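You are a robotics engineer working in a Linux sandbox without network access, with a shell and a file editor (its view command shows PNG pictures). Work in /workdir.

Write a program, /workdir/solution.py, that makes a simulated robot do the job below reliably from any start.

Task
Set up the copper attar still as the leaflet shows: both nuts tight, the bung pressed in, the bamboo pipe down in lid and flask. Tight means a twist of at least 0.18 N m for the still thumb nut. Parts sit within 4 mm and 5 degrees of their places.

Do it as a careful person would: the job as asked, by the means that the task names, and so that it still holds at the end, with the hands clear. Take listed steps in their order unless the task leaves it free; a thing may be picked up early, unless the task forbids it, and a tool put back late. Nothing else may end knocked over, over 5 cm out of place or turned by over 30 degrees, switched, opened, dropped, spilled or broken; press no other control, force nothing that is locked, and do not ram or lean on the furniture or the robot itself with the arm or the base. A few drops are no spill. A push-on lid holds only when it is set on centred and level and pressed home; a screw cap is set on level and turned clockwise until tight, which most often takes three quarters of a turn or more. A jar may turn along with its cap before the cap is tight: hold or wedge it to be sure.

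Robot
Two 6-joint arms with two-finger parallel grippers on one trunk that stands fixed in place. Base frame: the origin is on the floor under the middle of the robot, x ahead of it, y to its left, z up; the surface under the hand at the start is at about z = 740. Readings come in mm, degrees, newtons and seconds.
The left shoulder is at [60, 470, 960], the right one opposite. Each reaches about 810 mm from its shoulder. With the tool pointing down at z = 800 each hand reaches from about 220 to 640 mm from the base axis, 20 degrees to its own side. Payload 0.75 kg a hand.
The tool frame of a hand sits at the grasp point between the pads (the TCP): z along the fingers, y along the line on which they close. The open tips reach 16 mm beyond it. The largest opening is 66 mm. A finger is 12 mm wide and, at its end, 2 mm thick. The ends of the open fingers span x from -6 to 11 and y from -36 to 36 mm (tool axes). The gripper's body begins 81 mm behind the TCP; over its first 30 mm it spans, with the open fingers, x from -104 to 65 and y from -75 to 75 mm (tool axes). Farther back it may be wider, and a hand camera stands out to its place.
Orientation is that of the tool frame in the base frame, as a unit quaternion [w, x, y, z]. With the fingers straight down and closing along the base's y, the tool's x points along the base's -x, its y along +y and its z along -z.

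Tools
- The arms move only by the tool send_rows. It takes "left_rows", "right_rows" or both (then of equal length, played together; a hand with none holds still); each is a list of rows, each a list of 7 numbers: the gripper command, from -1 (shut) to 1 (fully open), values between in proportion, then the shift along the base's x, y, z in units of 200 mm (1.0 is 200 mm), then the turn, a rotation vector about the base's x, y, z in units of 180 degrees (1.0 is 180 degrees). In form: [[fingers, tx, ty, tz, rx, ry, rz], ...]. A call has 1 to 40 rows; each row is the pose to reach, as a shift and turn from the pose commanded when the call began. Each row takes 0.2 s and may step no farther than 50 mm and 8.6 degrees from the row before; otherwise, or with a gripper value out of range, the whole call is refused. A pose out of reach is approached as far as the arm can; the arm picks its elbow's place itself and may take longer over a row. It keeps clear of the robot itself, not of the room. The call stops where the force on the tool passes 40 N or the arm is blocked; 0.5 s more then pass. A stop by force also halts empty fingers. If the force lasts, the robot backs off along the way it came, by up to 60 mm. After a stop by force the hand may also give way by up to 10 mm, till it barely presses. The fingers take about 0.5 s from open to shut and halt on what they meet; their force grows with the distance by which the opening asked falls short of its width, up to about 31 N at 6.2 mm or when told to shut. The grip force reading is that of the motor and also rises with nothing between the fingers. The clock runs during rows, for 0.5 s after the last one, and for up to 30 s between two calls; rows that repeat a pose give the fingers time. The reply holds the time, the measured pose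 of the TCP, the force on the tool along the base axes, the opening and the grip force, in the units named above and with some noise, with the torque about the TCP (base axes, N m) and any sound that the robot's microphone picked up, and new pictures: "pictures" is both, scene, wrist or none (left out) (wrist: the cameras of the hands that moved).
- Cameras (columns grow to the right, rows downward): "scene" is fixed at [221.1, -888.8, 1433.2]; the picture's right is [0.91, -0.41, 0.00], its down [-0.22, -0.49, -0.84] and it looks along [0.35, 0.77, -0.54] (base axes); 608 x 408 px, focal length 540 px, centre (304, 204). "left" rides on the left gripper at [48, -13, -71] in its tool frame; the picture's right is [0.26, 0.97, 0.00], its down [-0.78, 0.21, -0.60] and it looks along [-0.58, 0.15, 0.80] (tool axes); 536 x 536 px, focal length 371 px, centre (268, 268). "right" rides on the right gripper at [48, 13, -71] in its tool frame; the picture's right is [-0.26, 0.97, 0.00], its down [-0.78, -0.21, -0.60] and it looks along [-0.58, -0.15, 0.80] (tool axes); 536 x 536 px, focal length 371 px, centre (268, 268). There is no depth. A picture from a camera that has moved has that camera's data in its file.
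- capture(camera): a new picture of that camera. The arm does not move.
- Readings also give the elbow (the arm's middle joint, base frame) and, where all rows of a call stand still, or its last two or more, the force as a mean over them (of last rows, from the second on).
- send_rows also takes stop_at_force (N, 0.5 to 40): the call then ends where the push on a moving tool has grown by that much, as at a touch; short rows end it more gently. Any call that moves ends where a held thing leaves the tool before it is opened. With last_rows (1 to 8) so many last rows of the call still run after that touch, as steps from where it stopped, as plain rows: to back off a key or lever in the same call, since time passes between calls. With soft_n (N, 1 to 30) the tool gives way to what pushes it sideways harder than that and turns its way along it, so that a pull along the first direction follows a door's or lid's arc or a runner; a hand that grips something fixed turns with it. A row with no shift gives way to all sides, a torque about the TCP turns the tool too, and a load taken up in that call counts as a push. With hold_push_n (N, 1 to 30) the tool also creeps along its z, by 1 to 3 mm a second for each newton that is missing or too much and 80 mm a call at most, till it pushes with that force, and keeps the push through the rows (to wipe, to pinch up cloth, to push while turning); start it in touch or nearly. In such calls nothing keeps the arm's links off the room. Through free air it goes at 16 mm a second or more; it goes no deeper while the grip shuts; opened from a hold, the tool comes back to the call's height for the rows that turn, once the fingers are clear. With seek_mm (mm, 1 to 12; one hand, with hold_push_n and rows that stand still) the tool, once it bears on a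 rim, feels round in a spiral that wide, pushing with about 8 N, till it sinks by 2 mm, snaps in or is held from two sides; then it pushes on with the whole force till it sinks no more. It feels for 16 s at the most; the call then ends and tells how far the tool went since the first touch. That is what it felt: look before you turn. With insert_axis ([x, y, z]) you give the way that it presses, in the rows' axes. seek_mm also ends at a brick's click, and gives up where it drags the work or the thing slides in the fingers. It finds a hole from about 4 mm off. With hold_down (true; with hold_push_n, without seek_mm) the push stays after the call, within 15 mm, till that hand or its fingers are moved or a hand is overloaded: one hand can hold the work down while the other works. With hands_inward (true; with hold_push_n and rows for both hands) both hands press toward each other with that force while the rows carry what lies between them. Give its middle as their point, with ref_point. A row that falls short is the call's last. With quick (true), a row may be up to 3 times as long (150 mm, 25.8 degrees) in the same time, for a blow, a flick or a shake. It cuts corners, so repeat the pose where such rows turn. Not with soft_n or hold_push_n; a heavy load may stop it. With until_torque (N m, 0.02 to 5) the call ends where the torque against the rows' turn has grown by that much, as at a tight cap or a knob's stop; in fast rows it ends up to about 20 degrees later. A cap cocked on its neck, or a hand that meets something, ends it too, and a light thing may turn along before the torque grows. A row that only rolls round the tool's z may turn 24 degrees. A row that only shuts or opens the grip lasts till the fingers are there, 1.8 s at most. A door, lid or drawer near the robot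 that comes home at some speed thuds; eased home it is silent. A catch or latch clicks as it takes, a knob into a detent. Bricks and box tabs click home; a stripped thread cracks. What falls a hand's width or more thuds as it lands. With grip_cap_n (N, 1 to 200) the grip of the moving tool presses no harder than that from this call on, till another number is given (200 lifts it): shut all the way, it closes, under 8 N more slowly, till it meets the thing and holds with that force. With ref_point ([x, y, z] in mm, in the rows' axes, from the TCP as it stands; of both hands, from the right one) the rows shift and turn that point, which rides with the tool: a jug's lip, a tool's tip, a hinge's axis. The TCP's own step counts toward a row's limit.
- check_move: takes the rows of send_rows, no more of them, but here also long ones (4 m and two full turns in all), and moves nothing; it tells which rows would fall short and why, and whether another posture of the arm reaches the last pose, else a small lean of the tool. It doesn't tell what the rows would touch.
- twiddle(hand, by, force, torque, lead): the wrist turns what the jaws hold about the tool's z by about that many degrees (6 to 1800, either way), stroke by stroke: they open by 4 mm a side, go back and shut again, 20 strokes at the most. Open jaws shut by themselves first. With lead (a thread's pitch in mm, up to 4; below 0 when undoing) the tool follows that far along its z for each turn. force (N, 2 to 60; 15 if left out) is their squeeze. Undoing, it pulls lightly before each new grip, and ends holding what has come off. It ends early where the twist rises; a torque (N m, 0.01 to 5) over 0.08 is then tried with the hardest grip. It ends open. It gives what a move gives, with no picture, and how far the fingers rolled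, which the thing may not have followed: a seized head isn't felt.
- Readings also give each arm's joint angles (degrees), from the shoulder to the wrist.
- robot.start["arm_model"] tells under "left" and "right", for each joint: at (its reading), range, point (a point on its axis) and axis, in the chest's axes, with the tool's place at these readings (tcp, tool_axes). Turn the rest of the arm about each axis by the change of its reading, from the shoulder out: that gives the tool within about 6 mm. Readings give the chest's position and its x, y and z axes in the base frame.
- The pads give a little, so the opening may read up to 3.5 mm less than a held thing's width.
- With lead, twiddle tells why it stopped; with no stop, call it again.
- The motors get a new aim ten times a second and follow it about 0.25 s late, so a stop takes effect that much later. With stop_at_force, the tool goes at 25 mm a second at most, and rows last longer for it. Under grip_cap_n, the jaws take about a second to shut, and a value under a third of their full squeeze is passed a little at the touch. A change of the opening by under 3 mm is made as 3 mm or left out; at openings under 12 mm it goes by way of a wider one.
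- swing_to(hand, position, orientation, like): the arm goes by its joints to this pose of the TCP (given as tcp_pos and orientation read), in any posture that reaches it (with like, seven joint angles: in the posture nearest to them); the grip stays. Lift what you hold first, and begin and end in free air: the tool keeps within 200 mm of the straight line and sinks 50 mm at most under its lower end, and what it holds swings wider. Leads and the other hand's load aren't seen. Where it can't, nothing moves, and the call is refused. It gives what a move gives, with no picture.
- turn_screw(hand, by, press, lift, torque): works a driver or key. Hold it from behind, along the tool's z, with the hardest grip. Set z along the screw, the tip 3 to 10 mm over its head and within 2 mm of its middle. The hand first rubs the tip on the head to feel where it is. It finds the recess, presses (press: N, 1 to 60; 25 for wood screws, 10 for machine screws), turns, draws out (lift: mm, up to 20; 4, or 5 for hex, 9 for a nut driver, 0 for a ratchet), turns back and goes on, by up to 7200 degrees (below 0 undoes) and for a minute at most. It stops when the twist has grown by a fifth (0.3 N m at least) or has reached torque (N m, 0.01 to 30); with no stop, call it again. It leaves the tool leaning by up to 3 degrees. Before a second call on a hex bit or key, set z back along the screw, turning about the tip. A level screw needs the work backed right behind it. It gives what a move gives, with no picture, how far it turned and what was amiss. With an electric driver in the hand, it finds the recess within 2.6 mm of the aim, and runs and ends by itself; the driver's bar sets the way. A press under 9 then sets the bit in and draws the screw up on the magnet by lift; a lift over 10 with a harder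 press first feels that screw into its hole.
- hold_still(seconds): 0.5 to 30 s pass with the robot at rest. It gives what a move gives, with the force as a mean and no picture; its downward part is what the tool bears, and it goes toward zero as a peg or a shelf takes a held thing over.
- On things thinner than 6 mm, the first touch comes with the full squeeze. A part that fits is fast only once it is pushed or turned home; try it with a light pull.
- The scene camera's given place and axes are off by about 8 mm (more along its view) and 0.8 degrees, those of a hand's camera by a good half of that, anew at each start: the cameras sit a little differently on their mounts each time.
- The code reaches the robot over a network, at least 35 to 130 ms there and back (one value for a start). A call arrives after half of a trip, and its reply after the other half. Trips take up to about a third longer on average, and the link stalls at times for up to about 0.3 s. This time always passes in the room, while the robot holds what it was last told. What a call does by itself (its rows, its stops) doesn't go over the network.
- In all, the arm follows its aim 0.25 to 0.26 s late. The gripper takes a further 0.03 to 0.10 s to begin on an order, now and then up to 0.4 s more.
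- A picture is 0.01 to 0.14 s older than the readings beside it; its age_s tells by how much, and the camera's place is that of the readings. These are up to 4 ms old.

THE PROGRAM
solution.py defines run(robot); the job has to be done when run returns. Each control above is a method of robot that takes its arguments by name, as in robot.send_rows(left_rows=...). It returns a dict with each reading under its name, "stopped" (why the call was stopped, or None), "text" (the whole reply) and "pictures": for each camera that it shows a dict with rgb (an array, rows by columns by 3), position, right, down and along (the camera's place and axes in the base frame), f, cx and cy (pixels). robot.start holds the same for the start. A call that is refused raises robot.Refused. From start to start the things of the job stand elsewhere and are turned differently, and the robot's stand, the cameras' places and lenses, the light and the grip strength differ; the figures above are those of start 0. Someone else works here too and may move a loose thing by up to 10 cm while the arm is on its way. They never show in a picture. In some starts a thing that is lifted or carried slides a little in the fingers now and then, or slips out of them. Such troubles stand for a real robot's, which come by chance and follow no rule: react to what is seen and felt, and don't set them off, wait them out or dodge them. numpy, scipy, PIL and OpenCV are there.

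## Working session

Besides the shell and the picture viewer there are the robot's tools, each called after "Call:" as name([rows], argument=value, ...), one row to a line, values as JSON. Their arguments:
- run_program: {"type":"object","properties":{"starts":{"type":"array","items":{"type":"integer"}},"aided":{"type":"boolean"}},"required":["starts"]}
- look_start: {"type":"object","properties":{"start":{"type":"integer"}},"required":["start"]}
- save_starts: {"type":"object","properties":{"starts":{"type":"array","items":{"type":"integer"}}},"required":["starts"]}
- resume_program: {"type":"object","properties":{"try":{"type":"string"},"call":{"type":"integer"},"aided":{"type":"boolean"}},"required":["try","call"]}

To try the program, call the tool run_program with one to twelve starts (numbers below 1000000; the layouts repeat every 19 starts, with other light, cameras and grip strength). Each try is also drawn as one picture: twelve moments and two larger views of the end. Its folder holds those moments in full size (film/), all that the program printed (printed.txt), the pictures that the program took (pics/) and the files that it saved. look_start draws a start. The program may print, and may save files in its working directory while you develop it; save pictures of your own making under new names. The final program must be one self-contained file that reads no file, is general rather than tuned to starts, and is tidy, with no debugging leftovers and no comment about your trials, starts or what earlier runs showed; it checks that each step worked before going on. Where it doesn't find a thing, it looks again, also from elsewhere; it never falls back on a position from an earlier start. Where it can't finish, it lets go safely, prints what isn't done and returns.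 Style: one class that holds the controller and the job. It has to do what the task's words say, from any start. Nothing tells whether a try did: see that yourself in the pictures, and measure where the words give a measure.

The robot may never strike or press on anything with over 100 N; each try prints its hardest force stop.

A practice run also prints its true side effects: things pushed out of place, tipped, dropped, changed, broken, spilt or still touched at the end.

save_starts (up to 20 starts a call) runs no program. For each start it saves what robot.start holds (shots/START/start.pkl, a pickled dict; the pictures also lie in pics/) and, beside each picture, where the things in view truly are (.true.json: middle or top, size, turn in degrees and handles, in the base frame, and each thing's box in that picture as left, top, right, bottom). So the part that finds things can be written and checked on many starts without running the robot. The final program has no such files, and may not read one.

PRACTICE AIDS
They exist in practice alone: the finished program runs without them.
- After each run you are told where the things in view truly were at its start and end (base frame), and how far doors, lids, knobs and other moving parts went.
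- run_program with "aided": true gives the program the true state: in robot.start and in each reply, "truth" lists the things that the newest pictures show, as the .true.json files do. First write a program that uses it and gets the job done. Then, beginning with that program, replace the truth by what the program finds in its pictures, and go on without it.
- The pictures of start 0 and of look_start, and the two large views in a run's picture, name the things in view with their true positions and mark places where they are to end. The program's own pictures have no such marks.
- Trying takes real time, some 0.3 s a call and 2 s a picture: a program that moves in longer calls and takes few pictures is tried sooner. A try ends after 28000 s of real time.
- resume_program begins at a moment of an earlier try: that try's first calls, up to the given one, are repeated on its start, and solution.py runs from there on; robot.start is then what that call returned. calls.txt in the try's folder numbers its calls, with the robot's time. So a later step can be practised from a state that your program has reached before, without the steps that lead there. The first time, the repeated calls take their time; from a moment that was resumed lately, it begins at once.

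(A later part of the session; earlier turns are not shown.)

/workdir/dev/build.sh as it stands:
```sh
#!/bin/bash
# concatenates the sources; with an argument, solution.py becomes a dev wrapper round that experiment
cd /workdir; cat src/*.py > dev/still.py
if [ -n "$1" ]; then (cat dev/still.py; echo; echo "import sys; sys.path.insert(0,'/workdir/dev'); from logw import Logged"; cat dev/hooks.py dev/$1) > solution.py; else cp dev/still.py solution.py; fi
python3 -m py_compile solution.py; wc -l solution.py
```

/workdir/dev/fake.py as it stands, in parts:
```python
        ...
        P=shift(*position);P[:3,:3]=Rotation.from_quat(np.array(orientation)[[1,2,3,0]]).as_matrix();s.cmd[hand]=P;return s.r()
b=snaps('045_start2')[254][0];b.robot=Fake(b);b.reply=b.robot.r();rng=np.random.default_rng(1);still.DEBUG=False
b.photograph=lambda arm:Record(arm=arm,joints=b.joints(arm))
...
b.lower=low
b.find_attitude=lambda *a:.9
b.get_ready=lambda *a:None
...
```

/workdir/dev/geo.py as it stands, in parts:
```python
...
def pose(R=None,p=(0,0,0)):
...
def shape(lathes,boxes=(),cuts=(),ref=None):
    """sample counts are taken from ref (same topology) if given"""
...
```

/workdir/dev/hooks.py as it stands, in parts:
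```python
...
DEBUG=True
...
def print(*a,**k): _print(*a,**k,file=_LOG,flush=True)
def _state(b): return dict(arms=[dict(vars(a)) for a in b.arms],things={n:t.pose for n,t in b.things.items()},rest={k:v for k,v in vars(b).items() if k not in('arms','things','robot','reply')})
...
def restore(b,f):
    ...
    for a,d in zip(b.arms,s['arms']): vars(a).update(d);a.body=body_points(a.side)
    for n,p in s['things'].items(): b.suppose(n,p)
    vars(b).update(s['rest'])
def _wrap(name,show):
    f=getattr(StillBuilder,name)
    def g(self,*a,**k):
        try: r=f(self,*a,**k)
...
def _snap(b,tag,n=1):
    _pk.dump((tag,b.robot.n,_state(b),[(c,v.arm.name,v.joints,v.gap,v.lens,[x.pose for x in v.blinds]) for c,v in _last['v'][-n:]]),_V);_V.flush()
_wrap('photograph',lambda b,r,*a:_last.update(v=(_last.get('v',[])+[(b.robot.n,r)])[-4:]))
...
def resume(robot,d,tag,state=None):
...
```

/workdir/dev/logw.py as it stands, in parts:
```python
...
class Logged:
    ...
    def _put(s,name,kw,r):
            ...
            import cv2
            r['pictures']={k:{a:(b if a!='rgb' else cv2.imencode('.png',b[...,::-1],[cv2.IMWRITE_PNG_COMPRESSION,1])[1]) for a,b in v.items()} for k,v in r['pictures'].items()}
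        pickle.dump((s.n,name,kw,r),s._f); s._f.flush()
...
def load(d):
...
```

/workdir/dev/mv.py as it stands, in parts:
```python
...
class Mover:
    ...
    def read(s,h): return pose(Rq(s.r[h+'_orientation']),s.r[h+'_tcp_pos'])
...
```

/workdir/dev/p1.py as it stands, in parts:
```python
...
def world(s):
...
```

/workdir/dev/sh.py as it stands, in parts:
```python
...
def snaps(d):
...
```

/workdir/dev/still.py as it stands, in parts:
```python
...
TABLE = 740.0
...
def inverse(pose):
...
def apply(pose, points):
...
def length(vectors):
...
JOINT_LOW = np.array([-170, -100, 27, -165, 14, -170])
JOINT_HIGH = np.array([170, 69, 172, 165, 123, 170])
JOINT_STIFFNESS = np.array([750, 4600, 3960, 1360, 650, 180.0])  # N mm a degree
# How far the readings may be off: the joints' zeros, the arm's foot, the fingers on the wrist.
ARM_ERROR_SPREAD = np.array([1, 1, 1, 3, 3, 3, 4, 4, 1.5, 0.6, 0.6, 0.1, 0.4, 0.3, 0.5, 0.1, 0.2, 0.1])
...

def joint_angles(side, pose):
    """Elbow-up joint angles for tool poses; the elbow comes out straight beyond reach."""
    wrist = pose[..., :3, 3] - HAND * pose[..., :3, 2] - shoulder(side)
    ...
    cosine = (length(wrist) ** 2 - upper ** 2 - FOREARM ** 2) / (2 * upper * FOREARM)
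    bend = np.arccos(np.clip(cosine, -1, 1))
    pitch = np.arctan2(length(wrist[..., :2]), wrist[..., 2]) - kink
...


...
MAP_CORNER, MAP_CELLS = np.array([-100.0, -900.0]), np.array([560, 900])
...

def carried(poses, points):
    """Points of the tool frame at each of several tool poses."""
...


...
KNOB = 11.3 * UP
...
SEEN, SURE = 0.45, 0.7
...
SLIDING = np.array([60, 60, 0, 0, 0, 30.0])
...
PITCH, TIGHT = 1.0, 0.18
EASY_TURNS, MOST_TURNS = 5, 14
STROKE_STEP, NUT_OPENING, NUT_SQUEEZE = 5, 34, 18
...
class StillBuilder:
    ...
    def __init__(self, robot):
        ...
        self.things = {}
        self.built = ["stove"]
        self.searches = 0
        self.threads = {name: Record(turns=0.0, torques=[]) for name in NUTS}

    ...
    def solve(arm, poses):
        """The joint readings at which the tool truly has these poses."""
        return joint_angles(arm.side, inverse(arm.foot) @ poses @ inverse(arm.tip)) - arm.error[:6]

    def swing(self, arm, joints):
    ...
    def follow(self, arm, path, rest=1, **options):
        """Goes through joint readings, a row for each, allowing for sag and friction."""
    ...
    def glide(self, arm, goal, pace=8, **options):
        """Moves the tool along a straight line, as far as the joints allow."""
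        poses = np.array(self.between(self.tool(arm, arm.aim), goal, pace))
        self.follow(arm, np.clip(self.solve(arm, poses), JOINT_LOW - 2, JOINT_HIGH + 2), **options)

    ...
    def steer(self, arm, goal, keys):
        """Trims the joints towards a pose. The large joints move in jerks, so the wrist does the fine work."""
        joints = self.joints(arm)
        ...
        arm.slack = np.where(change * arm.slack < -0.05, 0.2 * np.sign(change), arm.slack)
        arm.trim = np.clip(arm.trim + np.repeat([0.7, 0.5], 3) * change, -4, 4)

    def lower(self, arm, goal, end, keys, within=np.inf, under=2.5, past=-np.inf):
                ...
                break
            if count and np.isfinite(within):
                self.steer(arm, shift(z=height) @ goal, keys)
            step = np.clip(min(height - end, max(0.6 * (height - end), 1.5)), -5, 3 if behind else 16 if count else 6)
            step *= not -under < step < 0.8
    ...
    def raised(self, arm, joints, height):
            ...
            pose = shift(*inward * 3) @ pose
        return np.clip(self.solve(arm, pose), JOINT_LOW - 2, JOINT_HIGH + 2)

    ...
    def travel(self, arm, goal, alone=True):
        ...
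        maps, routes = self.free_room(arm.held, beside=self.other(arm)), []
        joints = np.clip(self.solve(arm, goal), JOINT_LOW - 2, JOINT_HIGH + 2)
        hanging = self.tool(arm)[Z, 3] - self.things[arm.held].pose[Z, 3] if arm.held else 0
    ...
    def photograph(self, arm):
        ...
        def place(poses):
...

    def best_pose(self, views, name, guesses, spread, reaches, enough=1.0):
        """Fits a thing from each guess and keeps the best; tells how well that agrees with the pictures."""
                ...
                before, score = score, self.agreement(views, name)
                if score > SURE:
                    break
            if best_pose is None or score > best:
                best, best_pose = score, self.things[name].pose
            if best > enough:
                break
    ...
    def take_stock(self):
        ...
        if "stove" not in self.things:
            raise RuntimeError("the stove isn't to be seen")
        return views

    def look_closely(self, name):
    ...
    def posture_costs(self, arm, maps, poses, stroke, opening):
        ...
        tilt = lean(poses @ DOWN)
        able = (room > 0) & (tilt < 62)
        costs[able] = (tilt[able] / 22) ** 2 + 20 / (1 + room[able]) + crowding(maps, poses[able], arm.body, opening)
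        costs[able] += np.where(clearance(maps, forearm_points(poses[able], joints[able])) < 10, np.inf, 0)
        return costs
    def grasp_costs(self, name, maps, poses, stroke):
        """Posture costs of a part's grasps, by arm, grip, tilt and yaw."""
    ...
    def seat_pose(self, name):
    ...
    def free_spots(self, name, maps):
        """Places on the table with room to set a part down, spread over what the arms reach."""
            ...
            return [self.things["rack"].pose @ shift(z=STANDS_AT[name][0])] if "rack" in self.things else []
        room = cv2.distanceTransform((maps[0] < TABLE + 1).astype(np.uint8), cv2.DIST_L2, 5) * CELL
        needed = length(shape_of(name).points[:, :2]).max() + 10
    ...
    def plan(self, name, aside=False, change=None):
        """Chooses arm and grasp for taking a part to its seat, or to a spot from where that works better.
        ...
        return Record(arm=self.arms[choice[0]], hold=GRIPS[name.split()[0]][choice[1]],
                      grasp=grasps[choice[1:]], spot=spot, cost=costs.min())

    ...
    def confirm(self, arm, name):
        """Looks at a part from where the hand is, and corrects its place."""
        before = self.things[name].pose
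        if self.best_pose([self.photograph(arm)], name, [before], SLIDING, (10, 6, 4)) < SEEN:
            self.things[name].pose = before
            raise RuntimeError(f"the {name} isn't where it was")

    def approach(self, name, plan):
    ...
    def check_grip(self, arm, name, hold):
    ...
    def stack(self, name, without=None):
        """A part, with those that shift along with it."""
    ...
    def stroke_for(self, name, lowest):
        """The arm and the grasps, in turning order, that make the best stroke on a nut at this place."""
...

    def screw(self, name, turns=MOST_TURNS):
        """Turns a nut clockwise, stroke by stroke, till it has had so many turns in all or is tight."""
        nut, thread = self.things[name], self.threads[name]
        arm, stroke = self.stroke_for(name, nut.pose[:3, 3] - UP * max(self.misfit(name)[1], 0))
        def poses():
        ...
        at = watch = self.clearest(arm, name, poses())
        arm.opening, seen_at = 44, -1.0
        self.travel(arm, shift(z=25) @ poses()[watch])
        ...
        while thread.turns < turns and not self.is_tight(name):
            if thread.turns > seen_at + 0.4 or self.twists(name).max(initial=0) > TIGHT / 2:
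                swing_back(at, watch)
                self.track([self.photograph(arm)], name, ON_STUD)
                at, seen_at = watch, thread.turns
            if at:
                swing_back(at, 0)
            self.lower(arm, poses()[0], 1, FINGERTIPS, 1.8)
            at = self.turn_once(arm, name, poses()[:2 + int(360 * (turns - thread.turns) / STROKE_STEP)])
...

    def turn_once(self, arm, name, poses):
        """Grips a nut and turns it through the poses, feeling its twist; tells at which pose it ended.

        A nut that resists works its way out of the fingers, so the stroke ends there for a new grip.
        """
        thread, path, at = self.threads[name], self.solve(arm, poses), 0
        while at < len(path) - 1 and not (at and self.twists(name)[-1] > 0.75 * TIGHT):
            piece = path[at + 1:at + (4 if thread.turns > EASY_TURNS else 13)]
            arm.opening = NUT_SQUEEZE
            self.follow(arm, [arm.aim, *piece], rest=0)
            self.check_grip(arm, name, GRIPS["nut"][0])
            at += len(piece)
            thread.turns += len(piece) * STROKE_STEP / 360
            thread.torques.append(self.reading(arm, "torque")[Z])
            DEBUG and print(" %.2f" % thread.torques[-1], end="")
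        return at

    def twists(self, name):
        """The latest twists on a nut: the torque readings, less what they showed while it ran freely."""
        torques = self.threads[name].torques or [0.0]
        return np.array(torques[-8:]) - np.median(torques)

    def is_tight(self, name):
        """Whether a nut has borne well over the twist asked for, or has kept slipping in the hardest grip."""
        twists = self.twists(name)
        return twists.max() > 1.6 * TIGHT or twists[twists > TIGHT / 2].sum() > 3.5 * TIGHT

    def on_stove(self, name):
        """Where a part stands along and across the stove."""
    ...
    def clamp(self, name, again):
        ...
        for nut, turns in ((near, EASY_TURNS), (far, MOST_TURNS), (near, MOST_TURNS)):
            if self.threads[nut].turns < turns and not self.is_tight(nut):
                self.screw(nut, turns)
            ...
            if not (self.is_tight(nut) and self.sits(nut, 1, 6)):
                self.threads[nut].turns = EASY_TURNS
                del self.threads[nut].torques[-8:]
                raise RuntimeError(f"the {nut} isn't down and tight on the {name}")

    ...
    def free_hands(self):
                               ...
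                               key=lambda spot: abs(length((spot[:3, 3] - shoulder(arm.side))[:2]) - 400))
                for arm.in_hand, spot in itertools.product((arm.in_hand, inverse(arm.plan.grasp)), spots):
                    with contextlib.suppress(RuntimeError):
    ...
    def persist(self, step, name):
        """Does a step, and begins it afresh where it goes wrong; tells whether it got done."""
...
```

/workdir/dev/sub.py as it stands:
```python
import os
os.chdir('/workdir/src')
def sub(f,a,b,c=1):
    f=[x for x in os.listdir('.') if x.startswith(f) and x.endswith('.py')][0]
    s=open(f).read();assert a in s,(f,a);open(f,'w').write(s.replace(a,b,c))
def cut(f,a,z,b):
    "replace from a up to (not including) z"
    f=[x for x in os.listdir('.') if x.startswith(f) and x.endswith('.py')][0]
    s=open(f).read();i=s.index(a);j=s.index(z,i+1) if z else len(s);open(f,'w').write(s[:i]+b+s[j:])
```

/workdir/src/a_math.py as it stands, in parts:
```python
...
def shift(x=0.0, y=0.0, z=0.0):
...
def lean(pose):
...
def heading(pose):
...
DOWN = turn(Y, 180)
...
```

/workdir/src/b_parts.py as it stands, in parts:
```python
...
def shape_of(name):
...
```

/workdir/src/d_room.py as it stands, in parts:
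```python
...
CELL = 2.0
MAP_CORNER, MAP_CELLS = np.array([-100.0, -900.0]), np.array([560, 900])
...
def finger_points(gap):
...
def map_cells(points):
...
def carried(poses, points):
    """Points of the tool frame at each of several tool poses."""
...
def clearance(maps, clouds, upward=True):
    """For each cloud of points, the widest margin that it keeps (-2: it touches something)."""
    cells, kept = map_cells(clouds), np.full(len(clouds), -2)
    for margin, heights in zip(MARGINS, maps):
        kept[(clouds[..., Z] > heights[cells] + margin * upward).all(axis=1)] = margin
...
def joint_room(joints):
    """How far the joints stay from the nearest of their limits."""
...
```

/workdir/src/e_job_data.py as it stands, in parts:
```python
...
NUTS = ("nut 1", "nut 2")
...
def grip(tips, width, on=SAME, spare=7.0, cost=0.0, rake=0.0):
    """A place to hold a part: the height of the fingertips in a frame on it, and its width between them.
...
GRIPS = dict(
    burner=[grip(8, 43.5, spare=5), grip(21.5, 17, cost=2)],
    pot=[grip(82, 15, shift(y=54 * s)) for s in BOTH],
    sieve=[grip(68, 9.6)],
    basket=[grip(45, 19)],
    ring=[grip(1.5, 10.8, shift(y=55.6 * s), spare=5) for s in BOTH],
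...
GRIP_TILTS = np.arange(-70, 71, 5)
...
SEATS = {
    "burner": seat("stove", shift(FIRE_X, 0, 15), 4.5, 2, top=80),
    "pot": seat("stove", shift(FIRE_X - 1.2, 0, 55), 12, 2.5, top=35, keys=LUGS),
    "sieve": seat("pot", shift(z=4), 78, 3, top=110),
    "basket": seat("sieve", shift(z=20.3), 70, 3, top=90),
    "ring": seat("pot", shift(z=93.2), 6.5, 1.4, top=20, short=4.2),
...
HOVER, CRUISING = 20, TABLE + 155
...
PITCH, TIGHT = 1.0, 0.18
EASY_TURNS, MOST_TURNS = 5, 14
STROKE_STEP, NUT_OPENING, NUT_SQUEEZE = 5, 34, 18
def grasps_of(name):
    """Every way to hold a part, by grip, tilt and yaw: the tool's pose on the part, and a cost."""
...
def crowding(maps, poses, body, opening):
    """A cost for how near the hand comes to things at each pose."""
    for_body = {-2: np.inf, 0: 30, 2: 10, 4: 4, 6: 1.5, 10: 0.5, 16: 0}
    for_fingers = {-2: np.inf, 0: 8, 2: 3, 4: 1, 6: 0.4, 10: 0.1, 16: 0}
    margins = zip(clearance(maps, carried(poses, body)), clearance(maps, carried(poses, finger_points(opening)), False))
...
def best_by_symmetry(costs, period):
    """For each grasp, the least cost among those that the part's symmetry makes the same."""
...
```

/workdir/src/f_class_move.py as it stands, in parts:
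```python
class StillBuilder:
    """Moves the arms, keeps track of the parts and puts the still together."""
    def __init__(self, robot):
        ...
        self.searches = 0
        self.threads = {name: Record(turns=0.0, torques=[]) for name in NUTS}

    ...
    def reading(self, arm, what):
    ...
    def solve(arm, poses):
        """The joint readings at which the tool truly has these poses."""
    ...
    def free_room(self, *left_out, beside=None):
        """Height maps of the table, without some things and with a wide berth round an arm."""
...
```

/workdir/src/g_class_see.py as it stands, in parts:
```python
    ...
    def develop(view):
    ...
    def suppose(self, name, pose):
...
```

View /workdir/v/m.png

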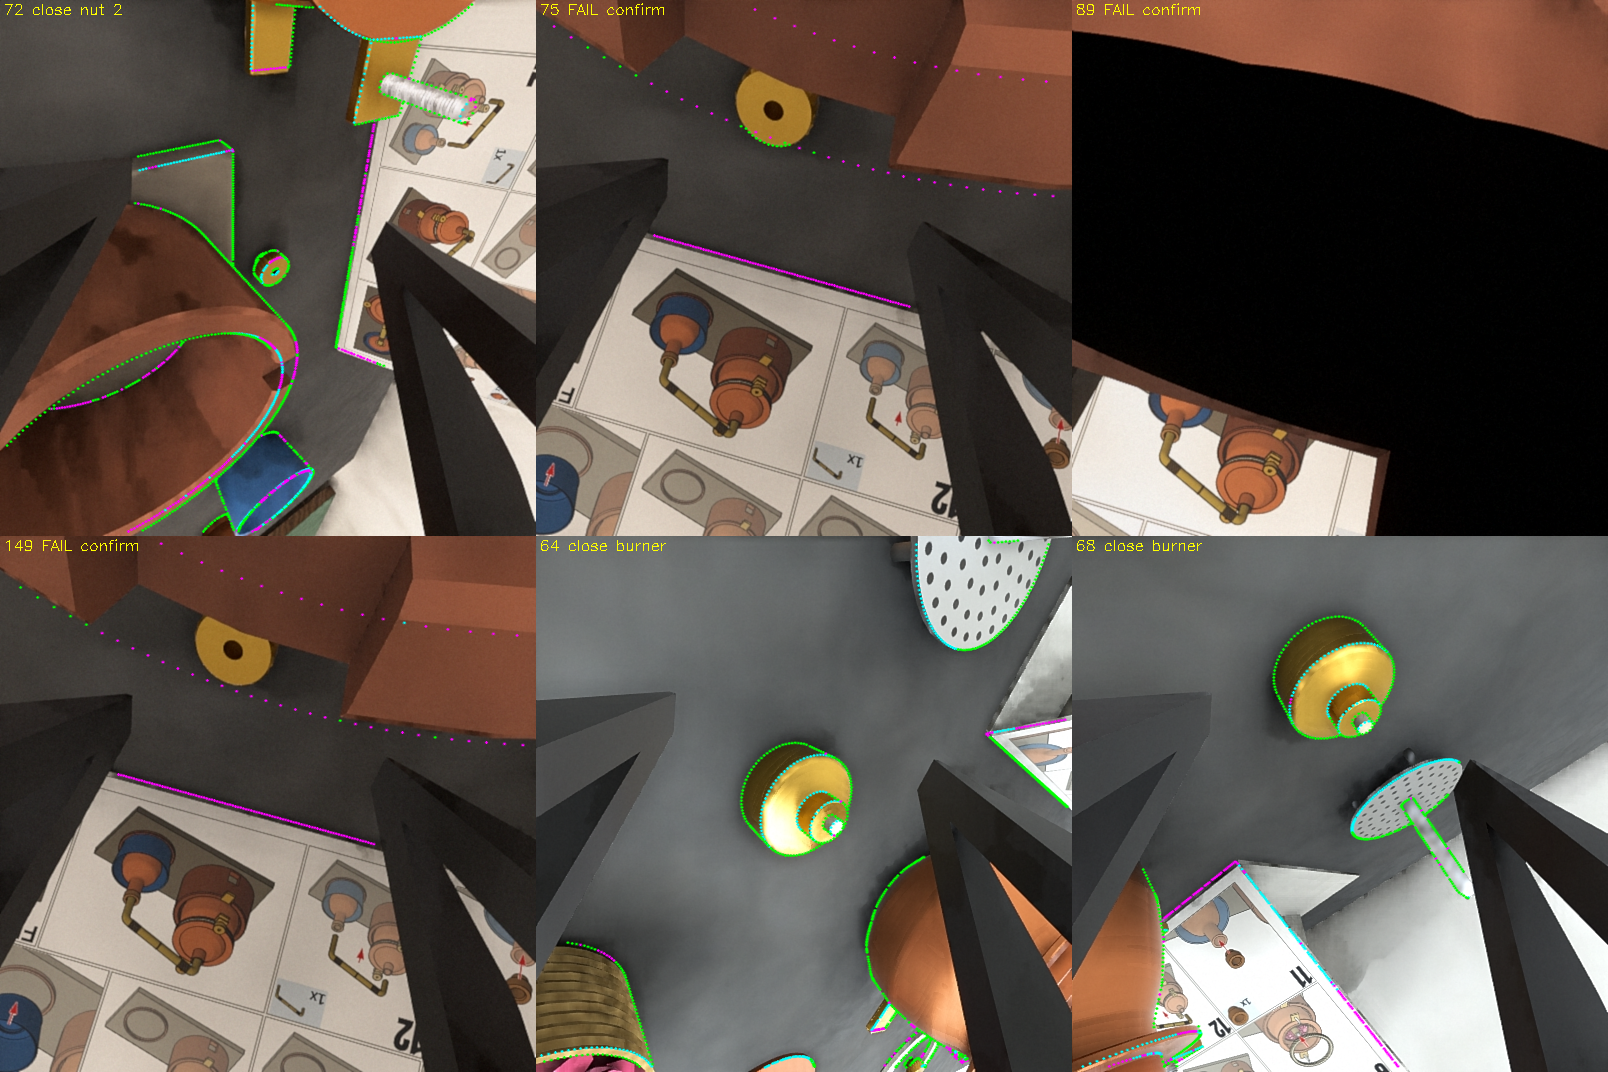

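```bash
cd /workdir/dev; cat > e1.py <<'E'
from sh import *
S=snaps('047_start13')
for k in (75,89,105,110,126,133,149):
    b,v=S[k];b.develop(v);print(k,b.edges_in(v,'nut 2').count)
b=snaps('047_start10')[68][0]
print({n:np.round(t.pose[:3,3]).tolist() for n,t in b.things.items()})
name='burner';thing,maps=b.things[name],b.free_room(name)
grasps,own=grasps_of(name)
pk=own+b.grasp_costs(name,maps,thing.pose@grasps,40)
pl=best_by_symmetry(b.grasp_costs(name,maps,b.seat_pose(name)@grasps,SEATS[name].top+HOVER),0)
np.set_printoptions(linewidth=200,suppress=True)
print(GRIP_TILTS)
for a in range(2):
  for g in range(2):
    print(a,g,'pick',np.round(pk[a,g].min(axis=1)));print('    place',np.round(pl[a,g].min(axis=1)))
print([np.round(s[:2,3]) for s in b.free_spots(name,maps)])
E
python3 e1.py; python3 p1.py "[10,18]" burner
```

```text
75 12
89 0
105 16
110 0
126 18
133 0
149 0
{'stove': [544.0, -47.0, 740.0], 'leaflet': [805.0, 53.0, 740.0], 'pot': [563.0, 213.0, 740.0], 'lid': [367.0, 244.0, 740.0], 'tub': [647.0, -402.0, 740.0], 'flask': [582.0, -586.0, 740.0], 'basket': [475.0, 425.0, 740.0], 'ring': [360.0, -16.0, 740.0], 'rack': [368.0, -363.0, 740.0], 'pipe': [367.0, -363.0, 752.0], 'sieve': [721.0, 363.0, 740.0], 'holder': [385.0, -163.0, 740.0], 'burner': [597.0, 368.0, 740.0], 'bung': [470.0, -269.0, 740.0], 'nut 1': [379.0, -158.0, 751.0], 'nut 2': [360.0, -29.0, 740.0]}
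[-70 -65 -60 -55 -50 -45 -40 -35 -30 -25 -20 -15 -10  -5   0   5  10  15  20  25  30  35  40  45  50  55  60  65  70]
0 0 pick [inf inf inf inf 13.  8.  7.  6.  6.  5.  5.  4.  4.  4.  4.  4.  4.  4.  5.  5.  6.  7.  7.  8. 10. 12. 17. inf inf]
    place [inf inf inf inf inf inf inf inf inf inf inf inf inf inf inf inf inf inf inf inf inf inf inf inf inf inf inf inf inf]
0 1 pick [inf inf inf 14.  9.  8.  7.  6.  5.  5.  4.  4.  4.  3.  3.  3.  3.  4.  4.  5.  5.  6.  7.  8.  9. 11. 12. inf inf]
    place [inf inf inf inf inf inf inf inf inf inf inf inf inf inf inf inf inf inf inf inf inf inf inf inf inf inf inf inf inf]
1 0 pick [inf inf inf inf inf inf inf inf inf inf inf inf inf inf inf inf inf inf inf inf inf inf inf inf inf inf inf inf inf]
    place [inf inf inf inf inf inf inf inf inf inf inf inf inf inf inf inf inf inf inf inf inf inf inf inf inf inf inf inf inf]
1 1 pick [inf inf inf inf inf inf inf inf inf inf inf inf inf inf inf inf inf inf inf inf inf inf inf inf inf inf inf inf inf]
    place [inf inf inf inf inf inf inf inf inf inf inf inf inf inf inf inf inf inf inf inf inf inf inf inf inf inf inf inf inf]
[array([ 278., -560.]), array([ 270., -400.]), array([ 278., -136.]), array([262.,  72.]), array([278., 104.]), array([278., 360.]), array([278., 400.]), array([ 390., -560.]), array([ 494., -400.]), array([ 414., -240.]), array([414.,  72.]), array([398., 104.]), array([478., 312.]), array([390., 520.])]
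10 burner:l19/t21
18 burner:l18/t21
```

```bash
cd /workdir/dev; cat > e2.py <<'E'
from p1 import *
np.set_printoptions(linewidth=220,suppress=True)
b=world(10);name='burner';maps=b.free_room(name);grasps,own=grasps_of(name);arm=b.arms[0]
print(b.seat_pose(name)[:3,3])
for g in (0,1):
  for ti in range(len(GRIP_TILTS)):
    if not 10<abs(GRIP_TILTS[ti])<45: continue
    P=b.seat_pose(name)@grasps[g,ti];q=b.solve(arm,P);r0=joint_room(q);r1=joint_room(b.solve(arm,shift(z=100)@P))
    cb=clearance(maps,carried(P,arm.body));cf=clearance(maps,carried(P,finger_points(GRIPS[name][g].opening)),False)
    k=np.argsort(-np.minimum(r0,r1))[:7];k=np.sort(k)
    print(g,GRIP_TILTS[ti],' '.join('%d:r%.0f/%.0f b%d f%d |'%(i*10,r0[i],r1[i],cb[i],cf[i]) for i in k))
E
python3 e2.py
```

```text
[542.48345455  35.98705409 755.        ]
0 -40 180:r7/16 b-2 f-2 | 190:r12/21 b-2 f-2 | 200:r15/25 b-2 f-2 | 210:r10/20 b-2 f-2 | 250:r12/22 b-2 f-2 | 260:r15/24 b-2 f-2 | 270:r11/20 b-2 f-2 |
0 -35 190:r11/20 b-2 f-2 | 200:r14/23 b-2 f-2 | 210:r16/24 b-2 f-2 | 240:r12/11 b-2 f-2 | 250:r16/25 b-2 f-2 | 260:r13/23 b-2 f-2 | 270:r10/19 b-2 f-2 |
0 -30 190:r9/17 b-2 f-2 | 200:r12/20 b-2 f-2 | 210:r14/19 b-2 f-2 | 240:r11/7 b0 f-2 | 250:r14/22 b0 f-2 | 260:r12/20 b0 f-2 | 270:r8/16 b0 f-2 |
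0 -25 190:r6/10 b-2 f-2 | 200:r9/17 b-2 f-2 | 210:r11/16 b-2 f-2 | 240:r7/5 b4 f-2 | 250:r11/18 b4 f-2 | 260:r9/16 b4 f-2 | 270:r6/8 b4 f-2 |
0 -20 190:r2/-6 b-2 f-2 | 200:r5/5 b-2 f-2 | 210:r7/10 b-2 f-2 | 220:r2/1 b10 f-2 | 240:r5/3 b10 f-2 | 250:r7/9 b10 f-2 | 260:r5/3 b10 f-2 |
0 -15 0:r-16/-16 b10 f-2 | 10:r-16/-16 b10 f-2 | 20:r-16/-16 b10 f-2 | 40:r-16/-16 b10 f-2 | 220:r1/-10 b10 f-2 | 230:r-9/-9 b10 f-2 | 240:r2/-12 b10 f-2 |
0 15 0:r-16/-16 b-2 f-2 | 10:r-16/-16 b-2 f-2 | 20:r-2/-16 b-2 f-2 | 30:r1/-16 b-2 f-2 | 40:r2/-10 b-2 f-2 | 50:r3/-8 b-2 f-2 | 60:r2/-12 b-2 f-2 |
0 20 20:r5/5 b-2 f-2 | 30:r7/10 b-2 f-2 | 40:r9/13 b-2 f-2 | 50:r9/14 b-2 f-2 | 60:r8/13 b-2 f-2 | 70:r7/9 b-2 f-2 | 80:r5/3 b-2 f-2 |
0 25 20:r9/17 b-2 f-2 | 30:r11/19 b-2 f-2 | 40:r13/20 b-2 f-2 | 50:r13/21 b-2 f-2 | 60:r12/20 b-2 f-2 | 70:r11/19 b-2 f-2 | 80:r9/16 b-2 f-2 |
0 30 20:r12/20 b0 f-2 | 30:r14/23 b0 f-2 | 40:r15/24 b0 f-2 | 50:r16/24 b0 f-2 | 60:r15/24 b0 f-2 | 70:r14/22 b0 f-2 | 80:r12/20 b0 f-2 |
0 35 10:r11/20 b0 f-2 | 20:r14/23 b0 f-2 | 30:r15/25 b0 f-2 | 40:r10/22 b0 f-2 | 60:r11/23 b0 f-2 | 70:r16/25 b0 f-2 | 80:r13/23 b0 f-2 |
0 40 0:r7/16 b-2 f-2 | 10:r12/21 b-2 f-2 | 20:r15/25 b-2 f-2 | 30:r9/19 b-2 f-2 | 70:r11/20 b-2 f-2 | 80:r15/24 b-2 f-2 | 90:r11/20 b-2 f-2 |
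1 -40 180:r9/17 b-2 f-2 | 190:r13/22 b-2 f-2 | 200:r17/26 b-2 f-2 | 210:r11/22 b-2 f-2 | 250:r13/23 b4 f-2 | 260:r16/25 b2 f-2 | 270:r13/21 b4 f-2 |
1 -35 190:r12/20 b-2 f-2 | 200:r15/24 b-2 f-2 | 210:r18/24 b-2 f-2 | 240:r14/10 b6 f-2 | 250:r17/26 b6 f-2 | 260:r15/23 b6 f-2 | 270:r12/19 b6 f-2 |
1 -30 190:r10/17 b-2 f-2 | 200:r14/21 b-2 f-2 | 210:r16/19 b-2 f-2 | 240:r10/7 b10 f-2 | 250:r15/21 b10 f-2 | 260:r13/21 b10 f-2 | 270:r10/16 b10 f-2 |
1 -25 190:r8/8 b-2 f-2 | 200:r11/16 b-2 f-2 | 210:r13/15 b0 f-2 | 240:r7/5 b16 f-2 | 250:r12/18 b16 f-2 | 260:r10/15 b16 f-2 | 270:r7/6 b16 f-2 |
1 -20 200:r7/2 b4 f-2 | 210:r9/8 b10 f-2 | 220:r2/1 b16 f-2 | 230:r-9/-9 b16 f-2 | 240:r4/3 b16 f-2 | 250:r8/7 b16 f-2 | 260:r6/0 b16 f-2 |
1 -15 0:r-16/-16 b16 f2 | 10:r-16/-16 b16 f2 | 20:r-16/-16 b16 f2 | 30:r-16/-16 b16 f2 | 40:r-16/-16 b16 f2 | 50:r-16/-16 b16 f4 | 60:r-16/-16 b16 f2 |
1 15 0:r-16/-16 b6 f4 | 10:r-16/-16 b6 f6 | 20:r-3/-16 b6 f4 | 30:r2/-16 b6 f4 | 40:r4/-16 b6 f4 | 50:r4/-16 b6 f6 | 60:r3/-16 b6 f4 |
1 20 20:r7/2 b4 f-2 | 30:r9/8 b4 f0 | 40:r10/11 b4 f-2 | 50:r10/12 b4 f-2 | 60:r10/10 b4 f-2 | 70:r8/7 b4 f-2 | 80:r6/0 b4 f0 |
1 25 20:r11/16 b4 f-2 | 30:r13/20 b4 f-2 | 40:r14/21 b4 f-2 | 50:r14/21 b4 f-2 | 60:r14/21 b4 f-2 | 70:r12/19 b4 f-2 | 80:r10/14 b4 f-2 |
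1 30 20:r14/21 b6 f-2 | 30:r16/24 b4 f-2 | 40:r17/25 b6 f-2 | 50:r17/25 b6 f-2 | 60:r17/25 b6 f-2 | 70:r15/23 b6 f-2 | 80:r13/21 b6 f-2 |
1 35 10:r12/20 b6 f-2 | 20:r15/24 b6 f-2 | 30:r17/26 b6 f-2 | 40:r12/24 b6 f-2 | 60:r12/24 b6 f-2 | 70:r17/26 b6 f-2 | 80:r15/23 b6 f-2 |
1 40 0:r9/17 b4 f-2 | 10:r13/22 b6 f-2 | 20:r17/26 b4 f-2 | 30:r10/21 b4 f-2 | 70:r12/22 b6 f-2 | 80:r16/25 b6 f-2 | 90:r13/21 b4 f-2 |
```

```bash
cd /workdir/dev; cat > e3.py <<'E'
"how far the stove and the parts can move away before a plan or a stroke fails"
from p1 import *
def far(b,d):
    for t in b.things.values(): t.pose=shift(d,0,0)@t.pose
    for a in b.arms: a.error[2]=d/8
for s in eval(sys.argv[1]):
  for d in eval(sys.argv[2]):
    b=world(s);far(b,d);o=[]
    for n in SEATS:
        if n in b.things:
          try:
            for k in range(3):
                p=b.plan(n);o.append('%s%.0f%s'%(n[:2],p.cost,'' if p.spot is None else '>')*bool(p.cost>25 or p.spot is not None))
                if p.spot is None: break
                b.suppose(n,p.spot)
          except RuntimeError as e: o.append(n+':NONE')
        b.suppose(n,b.seat_pose(n));b.built.append(n)
        if n=='nut 2':
            for m in NUTS:
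                try: a,st=b.stroke_for(m,b.things[m].pose[:3,3]+(4,0,0));o.append('sw%d/t%.0f'%(5*len(st)-5,lean(st[0]@DOWN))*(len(st)<20))
                except RuntimeError: o.append('STROKE:NONE')
            try: b.plan('lid',change=shift(-3,0,0))
            except RuntimeError: o.append('NUDGE:NONE')
    print(s,d,' '.join(x for x in o if x),flush=True)
E
time (python3 e3.py "range(0,19,2)" "[8]" > /tmp/e3a.txt 2>&1 & python3 e3.py "range(1,19,2)" "[8]" > /tmp/e3b.txt 2>&1; wait); sort -n /tmp/e3a.txt /tmp/e3b.txt
```

```text
0 8 sw25/t35
1 8 sw60/t28
2 8 sw90/t23
3 8 nu9> sw60/t28
4 8 nu10>
5 8 sw50/t32
6 8 
7 8 nu17> sw65/t32
8 8 nu28> sw30/t37
9 8 
10 8 bu32 sw25/t47
11 8 sw90/t28
12 8 bu12> ba10> sw55/t28
13 8 nut 1:NONE
14 8 nu13> sw65/t28
15 8 bu13> pot:NONE si12> ba13> sw40/t32 tu11> fl8>
16 8 nu14>
17 8 sw80/t26
18 8 nu10> sw35/t44
real	3m7.594s
user	5m27.784s
sys	0m10.075s
```

```bash
cd /workdir/dev; python3 - <<'E'
from sub import *
sub('d_','''    """For each cloud of points, the widest margin that it keeps (-2: it touches something)."""
    cells, kept = map_cells(clouds), np.full(len(clouds), -2)
''','''    """For each cloud of points, the widest margin that it keeps (-2: it grazes something; -4: it hits it)."""
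    cells = map_cells(clouds)
    kept = np.where((clouds[..., Z] > maps[0][cells] - 3).all(axis=1), -2, -4)
''')
sub('e_','{-2: np.inf, 0: 30,','{-4: np.inf, -2: 90, 0: 30,')
sub('e_','{-2: np.inf, 0: 8,','{-4: np.inf, -2: 50, 0: 8,')
sub('h_','''        able = (room > 0) & (tilt < 62)
        costs[able] = (tilt[able] / 22) ** 2 + 20 / (1 + room[able]) + crowding(maps, poses[able], arm.body, opening)
''','''        able = (room > -1.5) & (tilt < 62)
        costs[able] = (tilt[able] / 22) ** 2 + crowding(maps, poses[able], arm.body, opening)
        costs[able] += 20 / (1 + np.maximum(room[able], 0)) + 40 * np.maximum(-room[able], 0)
''')
sub('e_','grip(21.5, 17, cost=2)','grip(21.5, 17, spare=5, cost=2)')
sub('e_','4.5, 2, top=80)','4.5, 2, top=80, short=1.5)')
E
cd /workdir; dev/build.sh; cd dev; cat > e4.py <<'E'
from p1 import *
np.set_printoptions(linewidth=220,suppress=True)
for d in (0,8):
  b=world(15)
  for t in b.things.values(): t.pose=shift(d,0,0)@t.pose
  for a in b.arms: a.error[2]=d/8
  b.suppose('burner',b.seat_pose('burner'));b.built.append('burner')
  name='pot';thing,maps=b.things[name],b.free_room(name);print(thing.pose[:3,3],heading(thing.pose),b.seat_pose(name)[:3,3],heading(b.seat_pose(name)))
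  grasps,own=grasps_of(name)
  pk=own+b.grasp_costs(name,maps,thing.pose@grasps,40)
  pl=best_by_symmetry(b.grasp_costs(name,maps,b.seat_pose(name)@grasps,SEATS[name].top+HOVER),180)
  print(pk.min(axis=(1,2,3)),pl.min(axis=(1,2,3)),(pk+pl).min(axis=(1,2,3)))
  try: p=b.plan(name);print(p.cost,p.spot)
  except RuntimeError as e: print(e)
print({n:np.round(t.pose[:2,3]).tolist() for n,t in world(15).things.items()})
E
python3 e4.py; python3 e3.py "[10,13]" "[3,8]"
```

```text
1921 solution.py
[538. 269. 740.] -91.0 [533.51282502 -78.87198298 795.        ] 95.0
[1.50975837        inf] [5.13432068 1.16734957] [15.44480004         inf]
15.444800043425836 None
[546. 269. 740.] -91.0 [541.51282502 -78.87198298 795.        ] 95.0
[1.5262352       inf] [5.41834769 1.31057539] [61.63411583         inf]
61.63411583179306 None
{'stove': [526.0, 7.0], 'burner': [457.0, 406.0], 'pot': [538.0, 269.0], 'sieve': [649.0, 452.0], 'basket': [472.0, 541.0], 'ring': [306.0, 81.0], 'lid': [300.0, 302.0], 'tub': [555.0, -292.0], 'flask': [490.0, -470.0], 'pipe': [384.0, -332.0], 'nut 1': [263.0, -131.0], 'nut 2': [236.0, 105.0], 'bung': [386.0, -124.0], 'holder': [310.0, -65.0], 'rack': [384.0, -332.0]}
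10 3 sw25/t40
10 8 sw25/t47
13 3 nut 1:NONE
13 8 nut 1:NONE
```

```bash
cd /workdir/dev; cp -r ../src /tmp/src_047; python3 - <<'E'
from sub import *
# C: bounded solve
sub('a_','''def joint_angles(side, pose):
    """Elbow-up joint angles for tool poses; the elbow comes out straight beyond reach."""''','''def joint_angles(side, pose, least_elbow=0.0):
    """Elbow-up joint angles for tool poses; beyond reach, the arm falls short along its own length."""''')
sub('a_','bend = np.arccos(np.clip(cosine, -1, 1))','bend = np.maximum(np.arccos(np.clip(cosine, -1, 1)), np.radians(least_elbow) - kink)')
sub('f_','''        """The joint readings at which the tool truly has these poses."""
        return joint_angles(arm.side, inverse(arm.foot) @ poses @ inverse(arm.tip)) - arm.error[:6]
''','''        """The joint readings at which the tool truly has these poses, as far as the joints allow."""
        low, high = JOINT_LOW - 2, JOINT_HIGH + 2
        joints = joint_angles(arm.side, inverse(arm.foot) @ poses @ inverse(arm.tip), low[2] + arm.error[2])
        return np.clip(joints - arm.error[:6], low, high)
''')
sub('f_','''        """Moves the tool along a straight line, as far as the joints allow."""''','''        """Moves the tool along a straight line."""''')
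sub('f_','self.follow(arm, np.clip(self.solve(arm, poses), JOINT_LOW - 2, JOINT_HIGH + 2), **options)','self.follow(arm, self.solve(arm, poses), **options)')
sub('f_','return np.clip(self.solve(arm, pose), JOINT_LOW - 2, JOINT_HIGH + 2)','return self.solve(arm, pose)')
sub('f_','joints = np.clip(self.solve(arm, goal), JOINT_LOW - 2, JOINT_HIGH + 2)','joints = self.solve(arm, goal)')
# D: bounded steering
sub('f_','''        """Trims the joints towards a pose. The large joints move in jerks, so the wrist does the fine work."""''','''        """Trims the joints towards a pose; tells whether that still takes no more than free air would.

        The large joints move in jerks, so the wrist does the fine work.
        """''')
sub('f_','''        arm.trim = np.clip(arm.trim + np.repeat([0.7, 0.5], 3) * change, -4, 4)
''','''        trim = arm.trim + np.repeat([0.7, 0.5], 3) * change
        free = (abs(trim) < MOST_TRIM).all()
        DEBUG and not free and print(" SAT", np.round(trim, 1), end="")
        arm.trim = trim if free else arm.trim / 2
        return free
''')
sub('f_','''            if count and np.isfinite(within):
                self.steer(arm, shift(z=height) @ goal, keys)
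''','''            if count and np.isfinite(within) and not self.steer(arm, shift(z=height) @ goal, keys):
                within = np.inf
''')
sub('a_','# How far the readings may be off','MOST_TRIM = np.array([4, 3, 4, 5, 5, 5])\n# How far the readings may be off')
# B: table top
sub('d_','''def carried(poses, points):''','''def ground_between(things):
    """A map of what is surely table: all that lies between the things that stand on it."""
    points = np.vstack([apply(thing.pose, thing.shape.points) for thing in things])
    hull = cv2.convexHull(np.stack(map_cells(points)[::-1], axis=-1).astype(np.int32))
    return cv2.dilate(cv2.fillConvexPoly(np.zeros(MAP_CELLS, np.uint8), hull, 1), np.ones((15, 15), np.uint8))


def carried(poses, points):''')
sub('f_','''        self.built = ["stove"]
''','''        self.ground = None
        self.built = ["stove"]
''')
sub('g_','''            raise RuntimeError("the stove isn't to be seen")
        return views
''','''            raise RuntimeError("the stove isn't to be seen")
        self.ground = ground_between([thing for name, thing in self.things.items() if name != "leaflet"])
''')
sub('h_','cv2.distanceTransform((maps[0] < TABLE + 1).astype(np.uint8), cv2.DIST_L2, 5)','cv2.distanceTransform(self.ground * (maps[0] < TABLE + 1), cv2.DIST_L2, 5)')
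# F: hidden part
sub('h_','''        """Looks at a part from where the hand is, and corrects its place."""
        before = self.things[name].pose
        if self.best_pose([self.photograph(arm)], name, [before], SLIDING, (10, 6, 4)) < SEEN:
            self.things[name].pose = before
            raise RuntimeError(f"the {name} isn't where it was")
''','''        """Looks at a part from where the hand is, and corrects its place unless other things hide it."""
        view, before = self.photograph(arm), self.things[name].pose
        if self.best_pose([view], name, [before], SLIDING, (10, 6, 4)) < SEEN:
            self.things[name].pose = before
            if self.edges_in(view, name).count > 30:
                raise RuntimeError(f"the {name} isn't where it was")
''')
# A: nut identity
sub('g_','''                if score > SURE:
                    break
            if best_pose is None''','''                if score > SURE:
                    break
            if self.is_twin(name):
                score = 0.0
            if best_pose is None''')
sub('g_','''    def best_pose(self, views''','''    def is_twin(self, name):
        """Whether a nut has been taken for the other one."""
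        knobs = [apply(self.things[nut].pose, KNOB) for nut in NUTS if nut in self.things]
        return name in NUTS and len(knobs) == 2 and length(knobs[0] - knobs[1]) < 10

    def best_pose(self, views''')
# G and stroke re-planning
sub('e_','EASY_TURNS, MOST_TURNS = 5, 14','EASY_TURNS, FEWEST_TURNS, MOST_TURNS = 5, 5.8, 14')
sub('h_','''    def screw(self, name, turns=MOST_TURNS):
        """Turns a nut clockwise, stroke by stroke, till it has had so many turns in all or is tight."""
''','''    def screw(self, name, turns):
        """Turns a nut clockwise, stroke by stroke, till it has had so many turns in all or is tight.

        It ends early where the pot has slid out of the stroke's reach.
        """
''')
sub('h_','''                at, seen_at = watch, thread.turns
''','''                at, seen_at = watch, thread.turns
                if thread.turns > begun and joint_room(self.solve(arm, poses())).min() < -1.9:
                    break
''')
sub('h_','arm.opening, seen_at = 44, -1.0','arm.opening, seen_at, begun = 44, -1.0, thread.turns')
sub('i_','''            if self.threads[nut].turns < turns and not self.is_tight(nut):''','''            while self.threads[nut].turns < turns and not self.is_tight(nut):''')
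E
grep -n "take_stock" ../src/*.py /workdir/dev/*.py | grep -v still.py | head
```

```text
../src/g_class_see.py:365:    def take_stock(self):
../src/i_class_job.py:6:            self.take_stock()
/workdir/dev/x_a.py:2:    b=StillBuilder(Logged(robot));V=b.take_stock()
/workdir/dev/x_b.py:3:    b=StillBuilder(Logged(robot));V=b.take_stock();save(b,'stock')
```

```bash
cd /workdir/dev; python3 - <<'E'
from sub import *
sub('f_','Record(turns=0.0, torques=[])','Record(turns=0.0, torques=[], twists=[])')
cut('h_','    def turn_once','    def on_stove','''    def turn_once(self, arm, name, poses):
        """Grips a nut and turns it through the poses, feeling its twist; tells at which pose it ended.

        The twist is the torque reading, less what that showed while the nut ran freely. A nut that
        resists works its way out of the fingers, so the stroke ends there for a new grip.
        """
        thread, path, at, twist = self.threads[name], self.solve(arm, poses), 0, 0.0
        while at < len(path) - 1 and twist < 0.75 * TIGHT:
            piece = path[at + 1:at + (4 if thread.turns > EASY_TURNS else 13)]
            arm.opening = NUT_SQUEEZE
            self.follow(arm, [arm.aim, *piece], rest=0)
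            self.check_grip(arm, name, GRIPS["nut"][0])
            at += len(piece)
            thread.turns += len(piece) * STROKE_STEP / 360
            thread.torques.append(self.reading(arm, "torque")[Z])
            twist = thread.torques[-1] - np.median(thread.torques)
            if thread.turns > FEWEST_TURNS:
                thread.twists = thread.twists[-7:] + [twist]
            DEBUG and print(" %.2f" % thread.torques[-1], end="")
        return at

    def is_tight(self, name):
        """Whether a nut has borne well over the twist asked for, or has kept slipping in the hardest grip."""
        high = [twist for twist in self.threads[name].twists if twist > TIGHT / 2]
        return max(high, default=0) > 1.6 * TIGHT or sum(high) > 3.5 * TIGHT

''')
sub('h_','self.twists(name).max(initial=0) > TIGHT / 2','max(thread.twists, default=0) > TIGHT / 2')
sub('i_','''                self.threads[nut].turns = EASY_TURNS
                del self.threads[nut].torques[-8:]
''','''                self.threads[nut].turns, self.threads[nut].twists = FEWEST_TURNS, []
''')
E
python3 - <<'E'
import re
p='/workdir/dev/hooks.py';s=open(p).read()
s=s.replace("    vars(b).update(s['rest'])\ndef _wrap","""    vars(b).update(s['rest'])
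    for t in b.threads.values(): vars(t).setdefault('twists',[])
    if b.ground is None: b.ground=ground_between([Record(shape=shape_of(n),pose=p) for n,p in _pk.load(open(f[:f.rindex('/')]+'/state_insta_burner.pkl','rb'))['things'].items() if n!='leaflet'])
def _wrap""")
s=s.replace("    _pk.dump((tag,b.robot.n,_state(b),","    s=_state(b);s['rest'].pop('ground')\n    for a in s['arms']: a.pop('window');a.pop('body')\n    _pk.dump((tag,b.robot.n,s,")
open(p,'w').write(s)
p='/workdir/dev/logw.py';s=open(p).read()
s=s.replace("cv2.imencode('.png',b[...,::-1],[cv2.IMWRITE_PNG_COMPRESSION,1])","cv2.imencode('.jpg',b[...,::-1],[cv2.IMWRITE_JPEG_QUALITY,93,cv2.IMWRITE_JPEG_SAMPLING_FACTOR,0x111111])")
open(p,'w').write(s)
p='/workdir/dev/fake.py';s=open(p).read()
s=s.replace("b=snaps('045_start2')[254][0];","""b=StillBuilder(Record(start={}));_s=pickle.load(open('/workdir/runs/047_start4/state_insta_burner.pkl','rb'))
for a,x in zip(b.arms,_s['arms']): vars(a).update(x)
for k,p in _s['things'].items(): b.suppose(k,p)
b.ground=ground_between([t for n,t in b.things.items() if n!='leaflet'])
""")
s=s.replace("b.find_attitude=lambda *a:.9","b.find_attitude=lambda *a:.9;b.edges_in=lambda *a:Record(count=99)")
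open(p,'w').write(s)
p='/workdir/dev/p1.py';s=open(p).read()
s=s.replace("        b.suppose(n,p)\n    return b","        b.suppose(n,p)\n    b.ground=ground_between([t for n,t in b.things.items() if n!='leaflet'])\n    return b")
open(p,'w').write(s)
E
cat > x_r.py <<'E'
import os
ATTEMPTS=4
def run(robot):
    b=resume(robot,'047_start15','clamp_lid');b.persist(b.clamp,'lid');b.persist(b.centre,'pot')
E
cd /workdir; dev/build.sh x_r.py; cd dev; time python3 fake.py 2>&1 | tail -30 | tr '\n' ';'
```

```text
2028 solution.py
install burner;install pot;install sieve;install basket;install ring;install lid;install nut 1;install nut 2;clamp lid;centre pot;nudge lid;install tub;install flask;install bung;line_up flask;install pipe;The still is set up.;nudge tub;nudge lid;807;
real	1m3.181s
user	1m2.039s
sys	0m1.281s
```

```bash
cd /workdir/dev; cat > e5.py <<'E'
"free spots and moving nuts aside at the start"
from p1 import *
for s in eval(sys.argv[1]):
  o=[]
  for d in (0,6):
    b=world(s)
    for t in b.things.values(): t.pose=shift(d,0,0)@t.pose
    if not d: o.append('front %d holder %s'%(MAP_CORNER[0]+CELL*np.flatnonzero(b.ground.any(axis=1))[0],b.things['holder'].pose[0,3].round() if 'holder' in b.things else '-'))
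    if not d: o.append('spots '+','.join('%s%d'%(n[:2],len(b.free_spots(n,b.free_room(n)))) for n in ('pot','lid','tub','ring','flask','nut 1') if n in b.things))
    for n in NUTS:
        if n in b.things:
            try: p=b.plan(n,aside=True);o.append('%s%.0f>(%d,%d)'%(p.arm.name[0],p.cost,*p.spot[:2,3]))
            except RuntimeError: o.append('NONE')
  print(s,' '.join(o),flush=True)
E
(python3 e5.py "range(0,19,2)" > /tmp/e3a.txt 2>&1 & python3 e5.py "range(1,19,2)" > /tmp/e3b.txt 2>&1; wait); sort -n /tmp/e3a.txt /tmp/e3b.txt; (python3 p1.py "[12,15]")
```

```text
0 front 280 holder 342.0 spots po1,li2,tu3,ri4,fl2,nu13 r15>(414,-56) r12>(358,72) r16>(422,-56) r13>(366,72)
1 front 280 holder 360.0 spots po2,li2,tu3,ri3,fl3,nu12 r13>(310,-72) l11>(470,432) r13>(310,-64) l11>(470,432)
2 front 174 holder 260.0 spots po2,li0,tu2,ri0,fl7,nu14 r13>(270,-240) l8>(478,344) r13>(270,-232) l8>(478,344)
3 front 284 holder 360.0 spots po1,li3,tu3,ri2,fl8,nu13 l22>(470,392) r9>(310,-80) l23>(478,392) r9>(318,56)
4 front 222 holder 310.0 spots po1,li0,tu4,ri3,fl6,nu13 l10>(318,136) r10>(374,48) l10>(318,128) r11>(390,64)
5 front 272 holder 360.0 spots po0,li2,tu2,ri2,fl5,nu13 l13>(478,504) l8>(478,504) l14>(486,504) l8>(430,240)
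6 front 216 holder 262.0 spots po1,li2,tu2,ri3,fl6,nu12 l10>(438,400) r10>(294,96) l10>(446,400) r10>(294,96)
7 front 238 holder 310.0 spots po2,li0,tu1,ri0,fl4,nu14 r15>(318,24) l9>(526,408) r15>(326,24) l9>(374,120)
8 front 264 holder 360.0 spots po2,li4,tu1,ri0,fl5,nu13 r24>(334,24) l9>(382,128) r26>(342,24) l9>(302,120)
9 front 226 holder 310.0 spots po2,li4,tu4,ri4,fl10,nu12 r11>(302,72) r13>(302,72) r12>(310,72) r13>(310,72)
10 front 282 holder 381.0 spots po2,li1,tu2,ri4,fl5,nu11 l17>(382,104) r10>(318,72) l17>(382,360) r10>(318,72)
11 front 178 holder 260.0 spots po2,li2,tu2,ri1,fl6
12 front 220 holder 310.0 spots po4,li3,tu2,ri3,fl5,nu12 r12>(486,-512) r8>(470,-400) r12>(494,-512) r8>(478,-400)
13 front 226 holder 310.0 spots po1,li2,tu2,ri4,fl6,nu12 l53>(366,392) r12>(302,72) l54>(366,400) r11>(262,0)
14 front 246 holder 310.0 spots po1,li0,tu4,ri4,fl8,nu13 r12>(382,-80) l8>(326,80) r13>(382,-80) l8>(326,80)
15 front 218 holder 310.0 spots po1,li2,tu2,ri2,fl11,nu13 r8>(310,-176) l16>(382,-8) r8>(318,-184) l16>(382,0)
16 front 214 holder 310.0 spots po1,li1,tu3,ri2,fl4,nu13 r12>(254,0) l10>(382,416) r13>(310,88) l10>(382,416)
17 front 174 holder 260.0 spots po2,li0,tu2,ri1,fl5,nu12 r16>(470,-328) r8>(430,-344) r15>(318,-240) r8>(430,-344)
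18 front 324 holder 410.0 spots po0,li1,tu1,ri2,fl4,nu11 l16>(374,224) r10>(358,-80) l17>(406,128) r10>(358,-64)
12 burner:l11/t9> burner:r5/t11 pot:l5/t21 sieve:l8/t31 basket:l15/t31 ring:r13/t11 lid:l6/t31 nut 1:r6/t29 nut 2:r3/t9 tub:r4/t16 flask:r2/t9 bung:r3/t6 pipe:r2/t10 x4 1.8s
15 burner:l13/t4> burner:r7/t11 pot:l15/t41 sieve:l12/t16> sieve:r5/t24 basket:l11/t4> basket:r5/t21 ring:r14/t9 lid:l13/t49 nut 1:r3/t4 nut 2:r9/t46 tub:r11/t17> tub:l4/t17 flask:r8/t4> flask:l3/t16 bung:l8/t29 pipe:r11/t38 x-10 1.8s
```

```bash
cd /workdir/dev; python3 - <<'E'
from sub import *
sub('h_','grasp=grasps[choice[1:]], spot=spot, cost=costs.min())','grasp=grasps[choice[1:]], source=thing.pose, spot=spot, cost=costs.min())')
sub('i_','inverse(arm.plan.grasp)), spots):','inverse(arm.plan.grasp)), spots + [arm.plan.source]):')
E
cd /workdir; dev/build.sh x_r.py
```

```text
2028 solution.py
```

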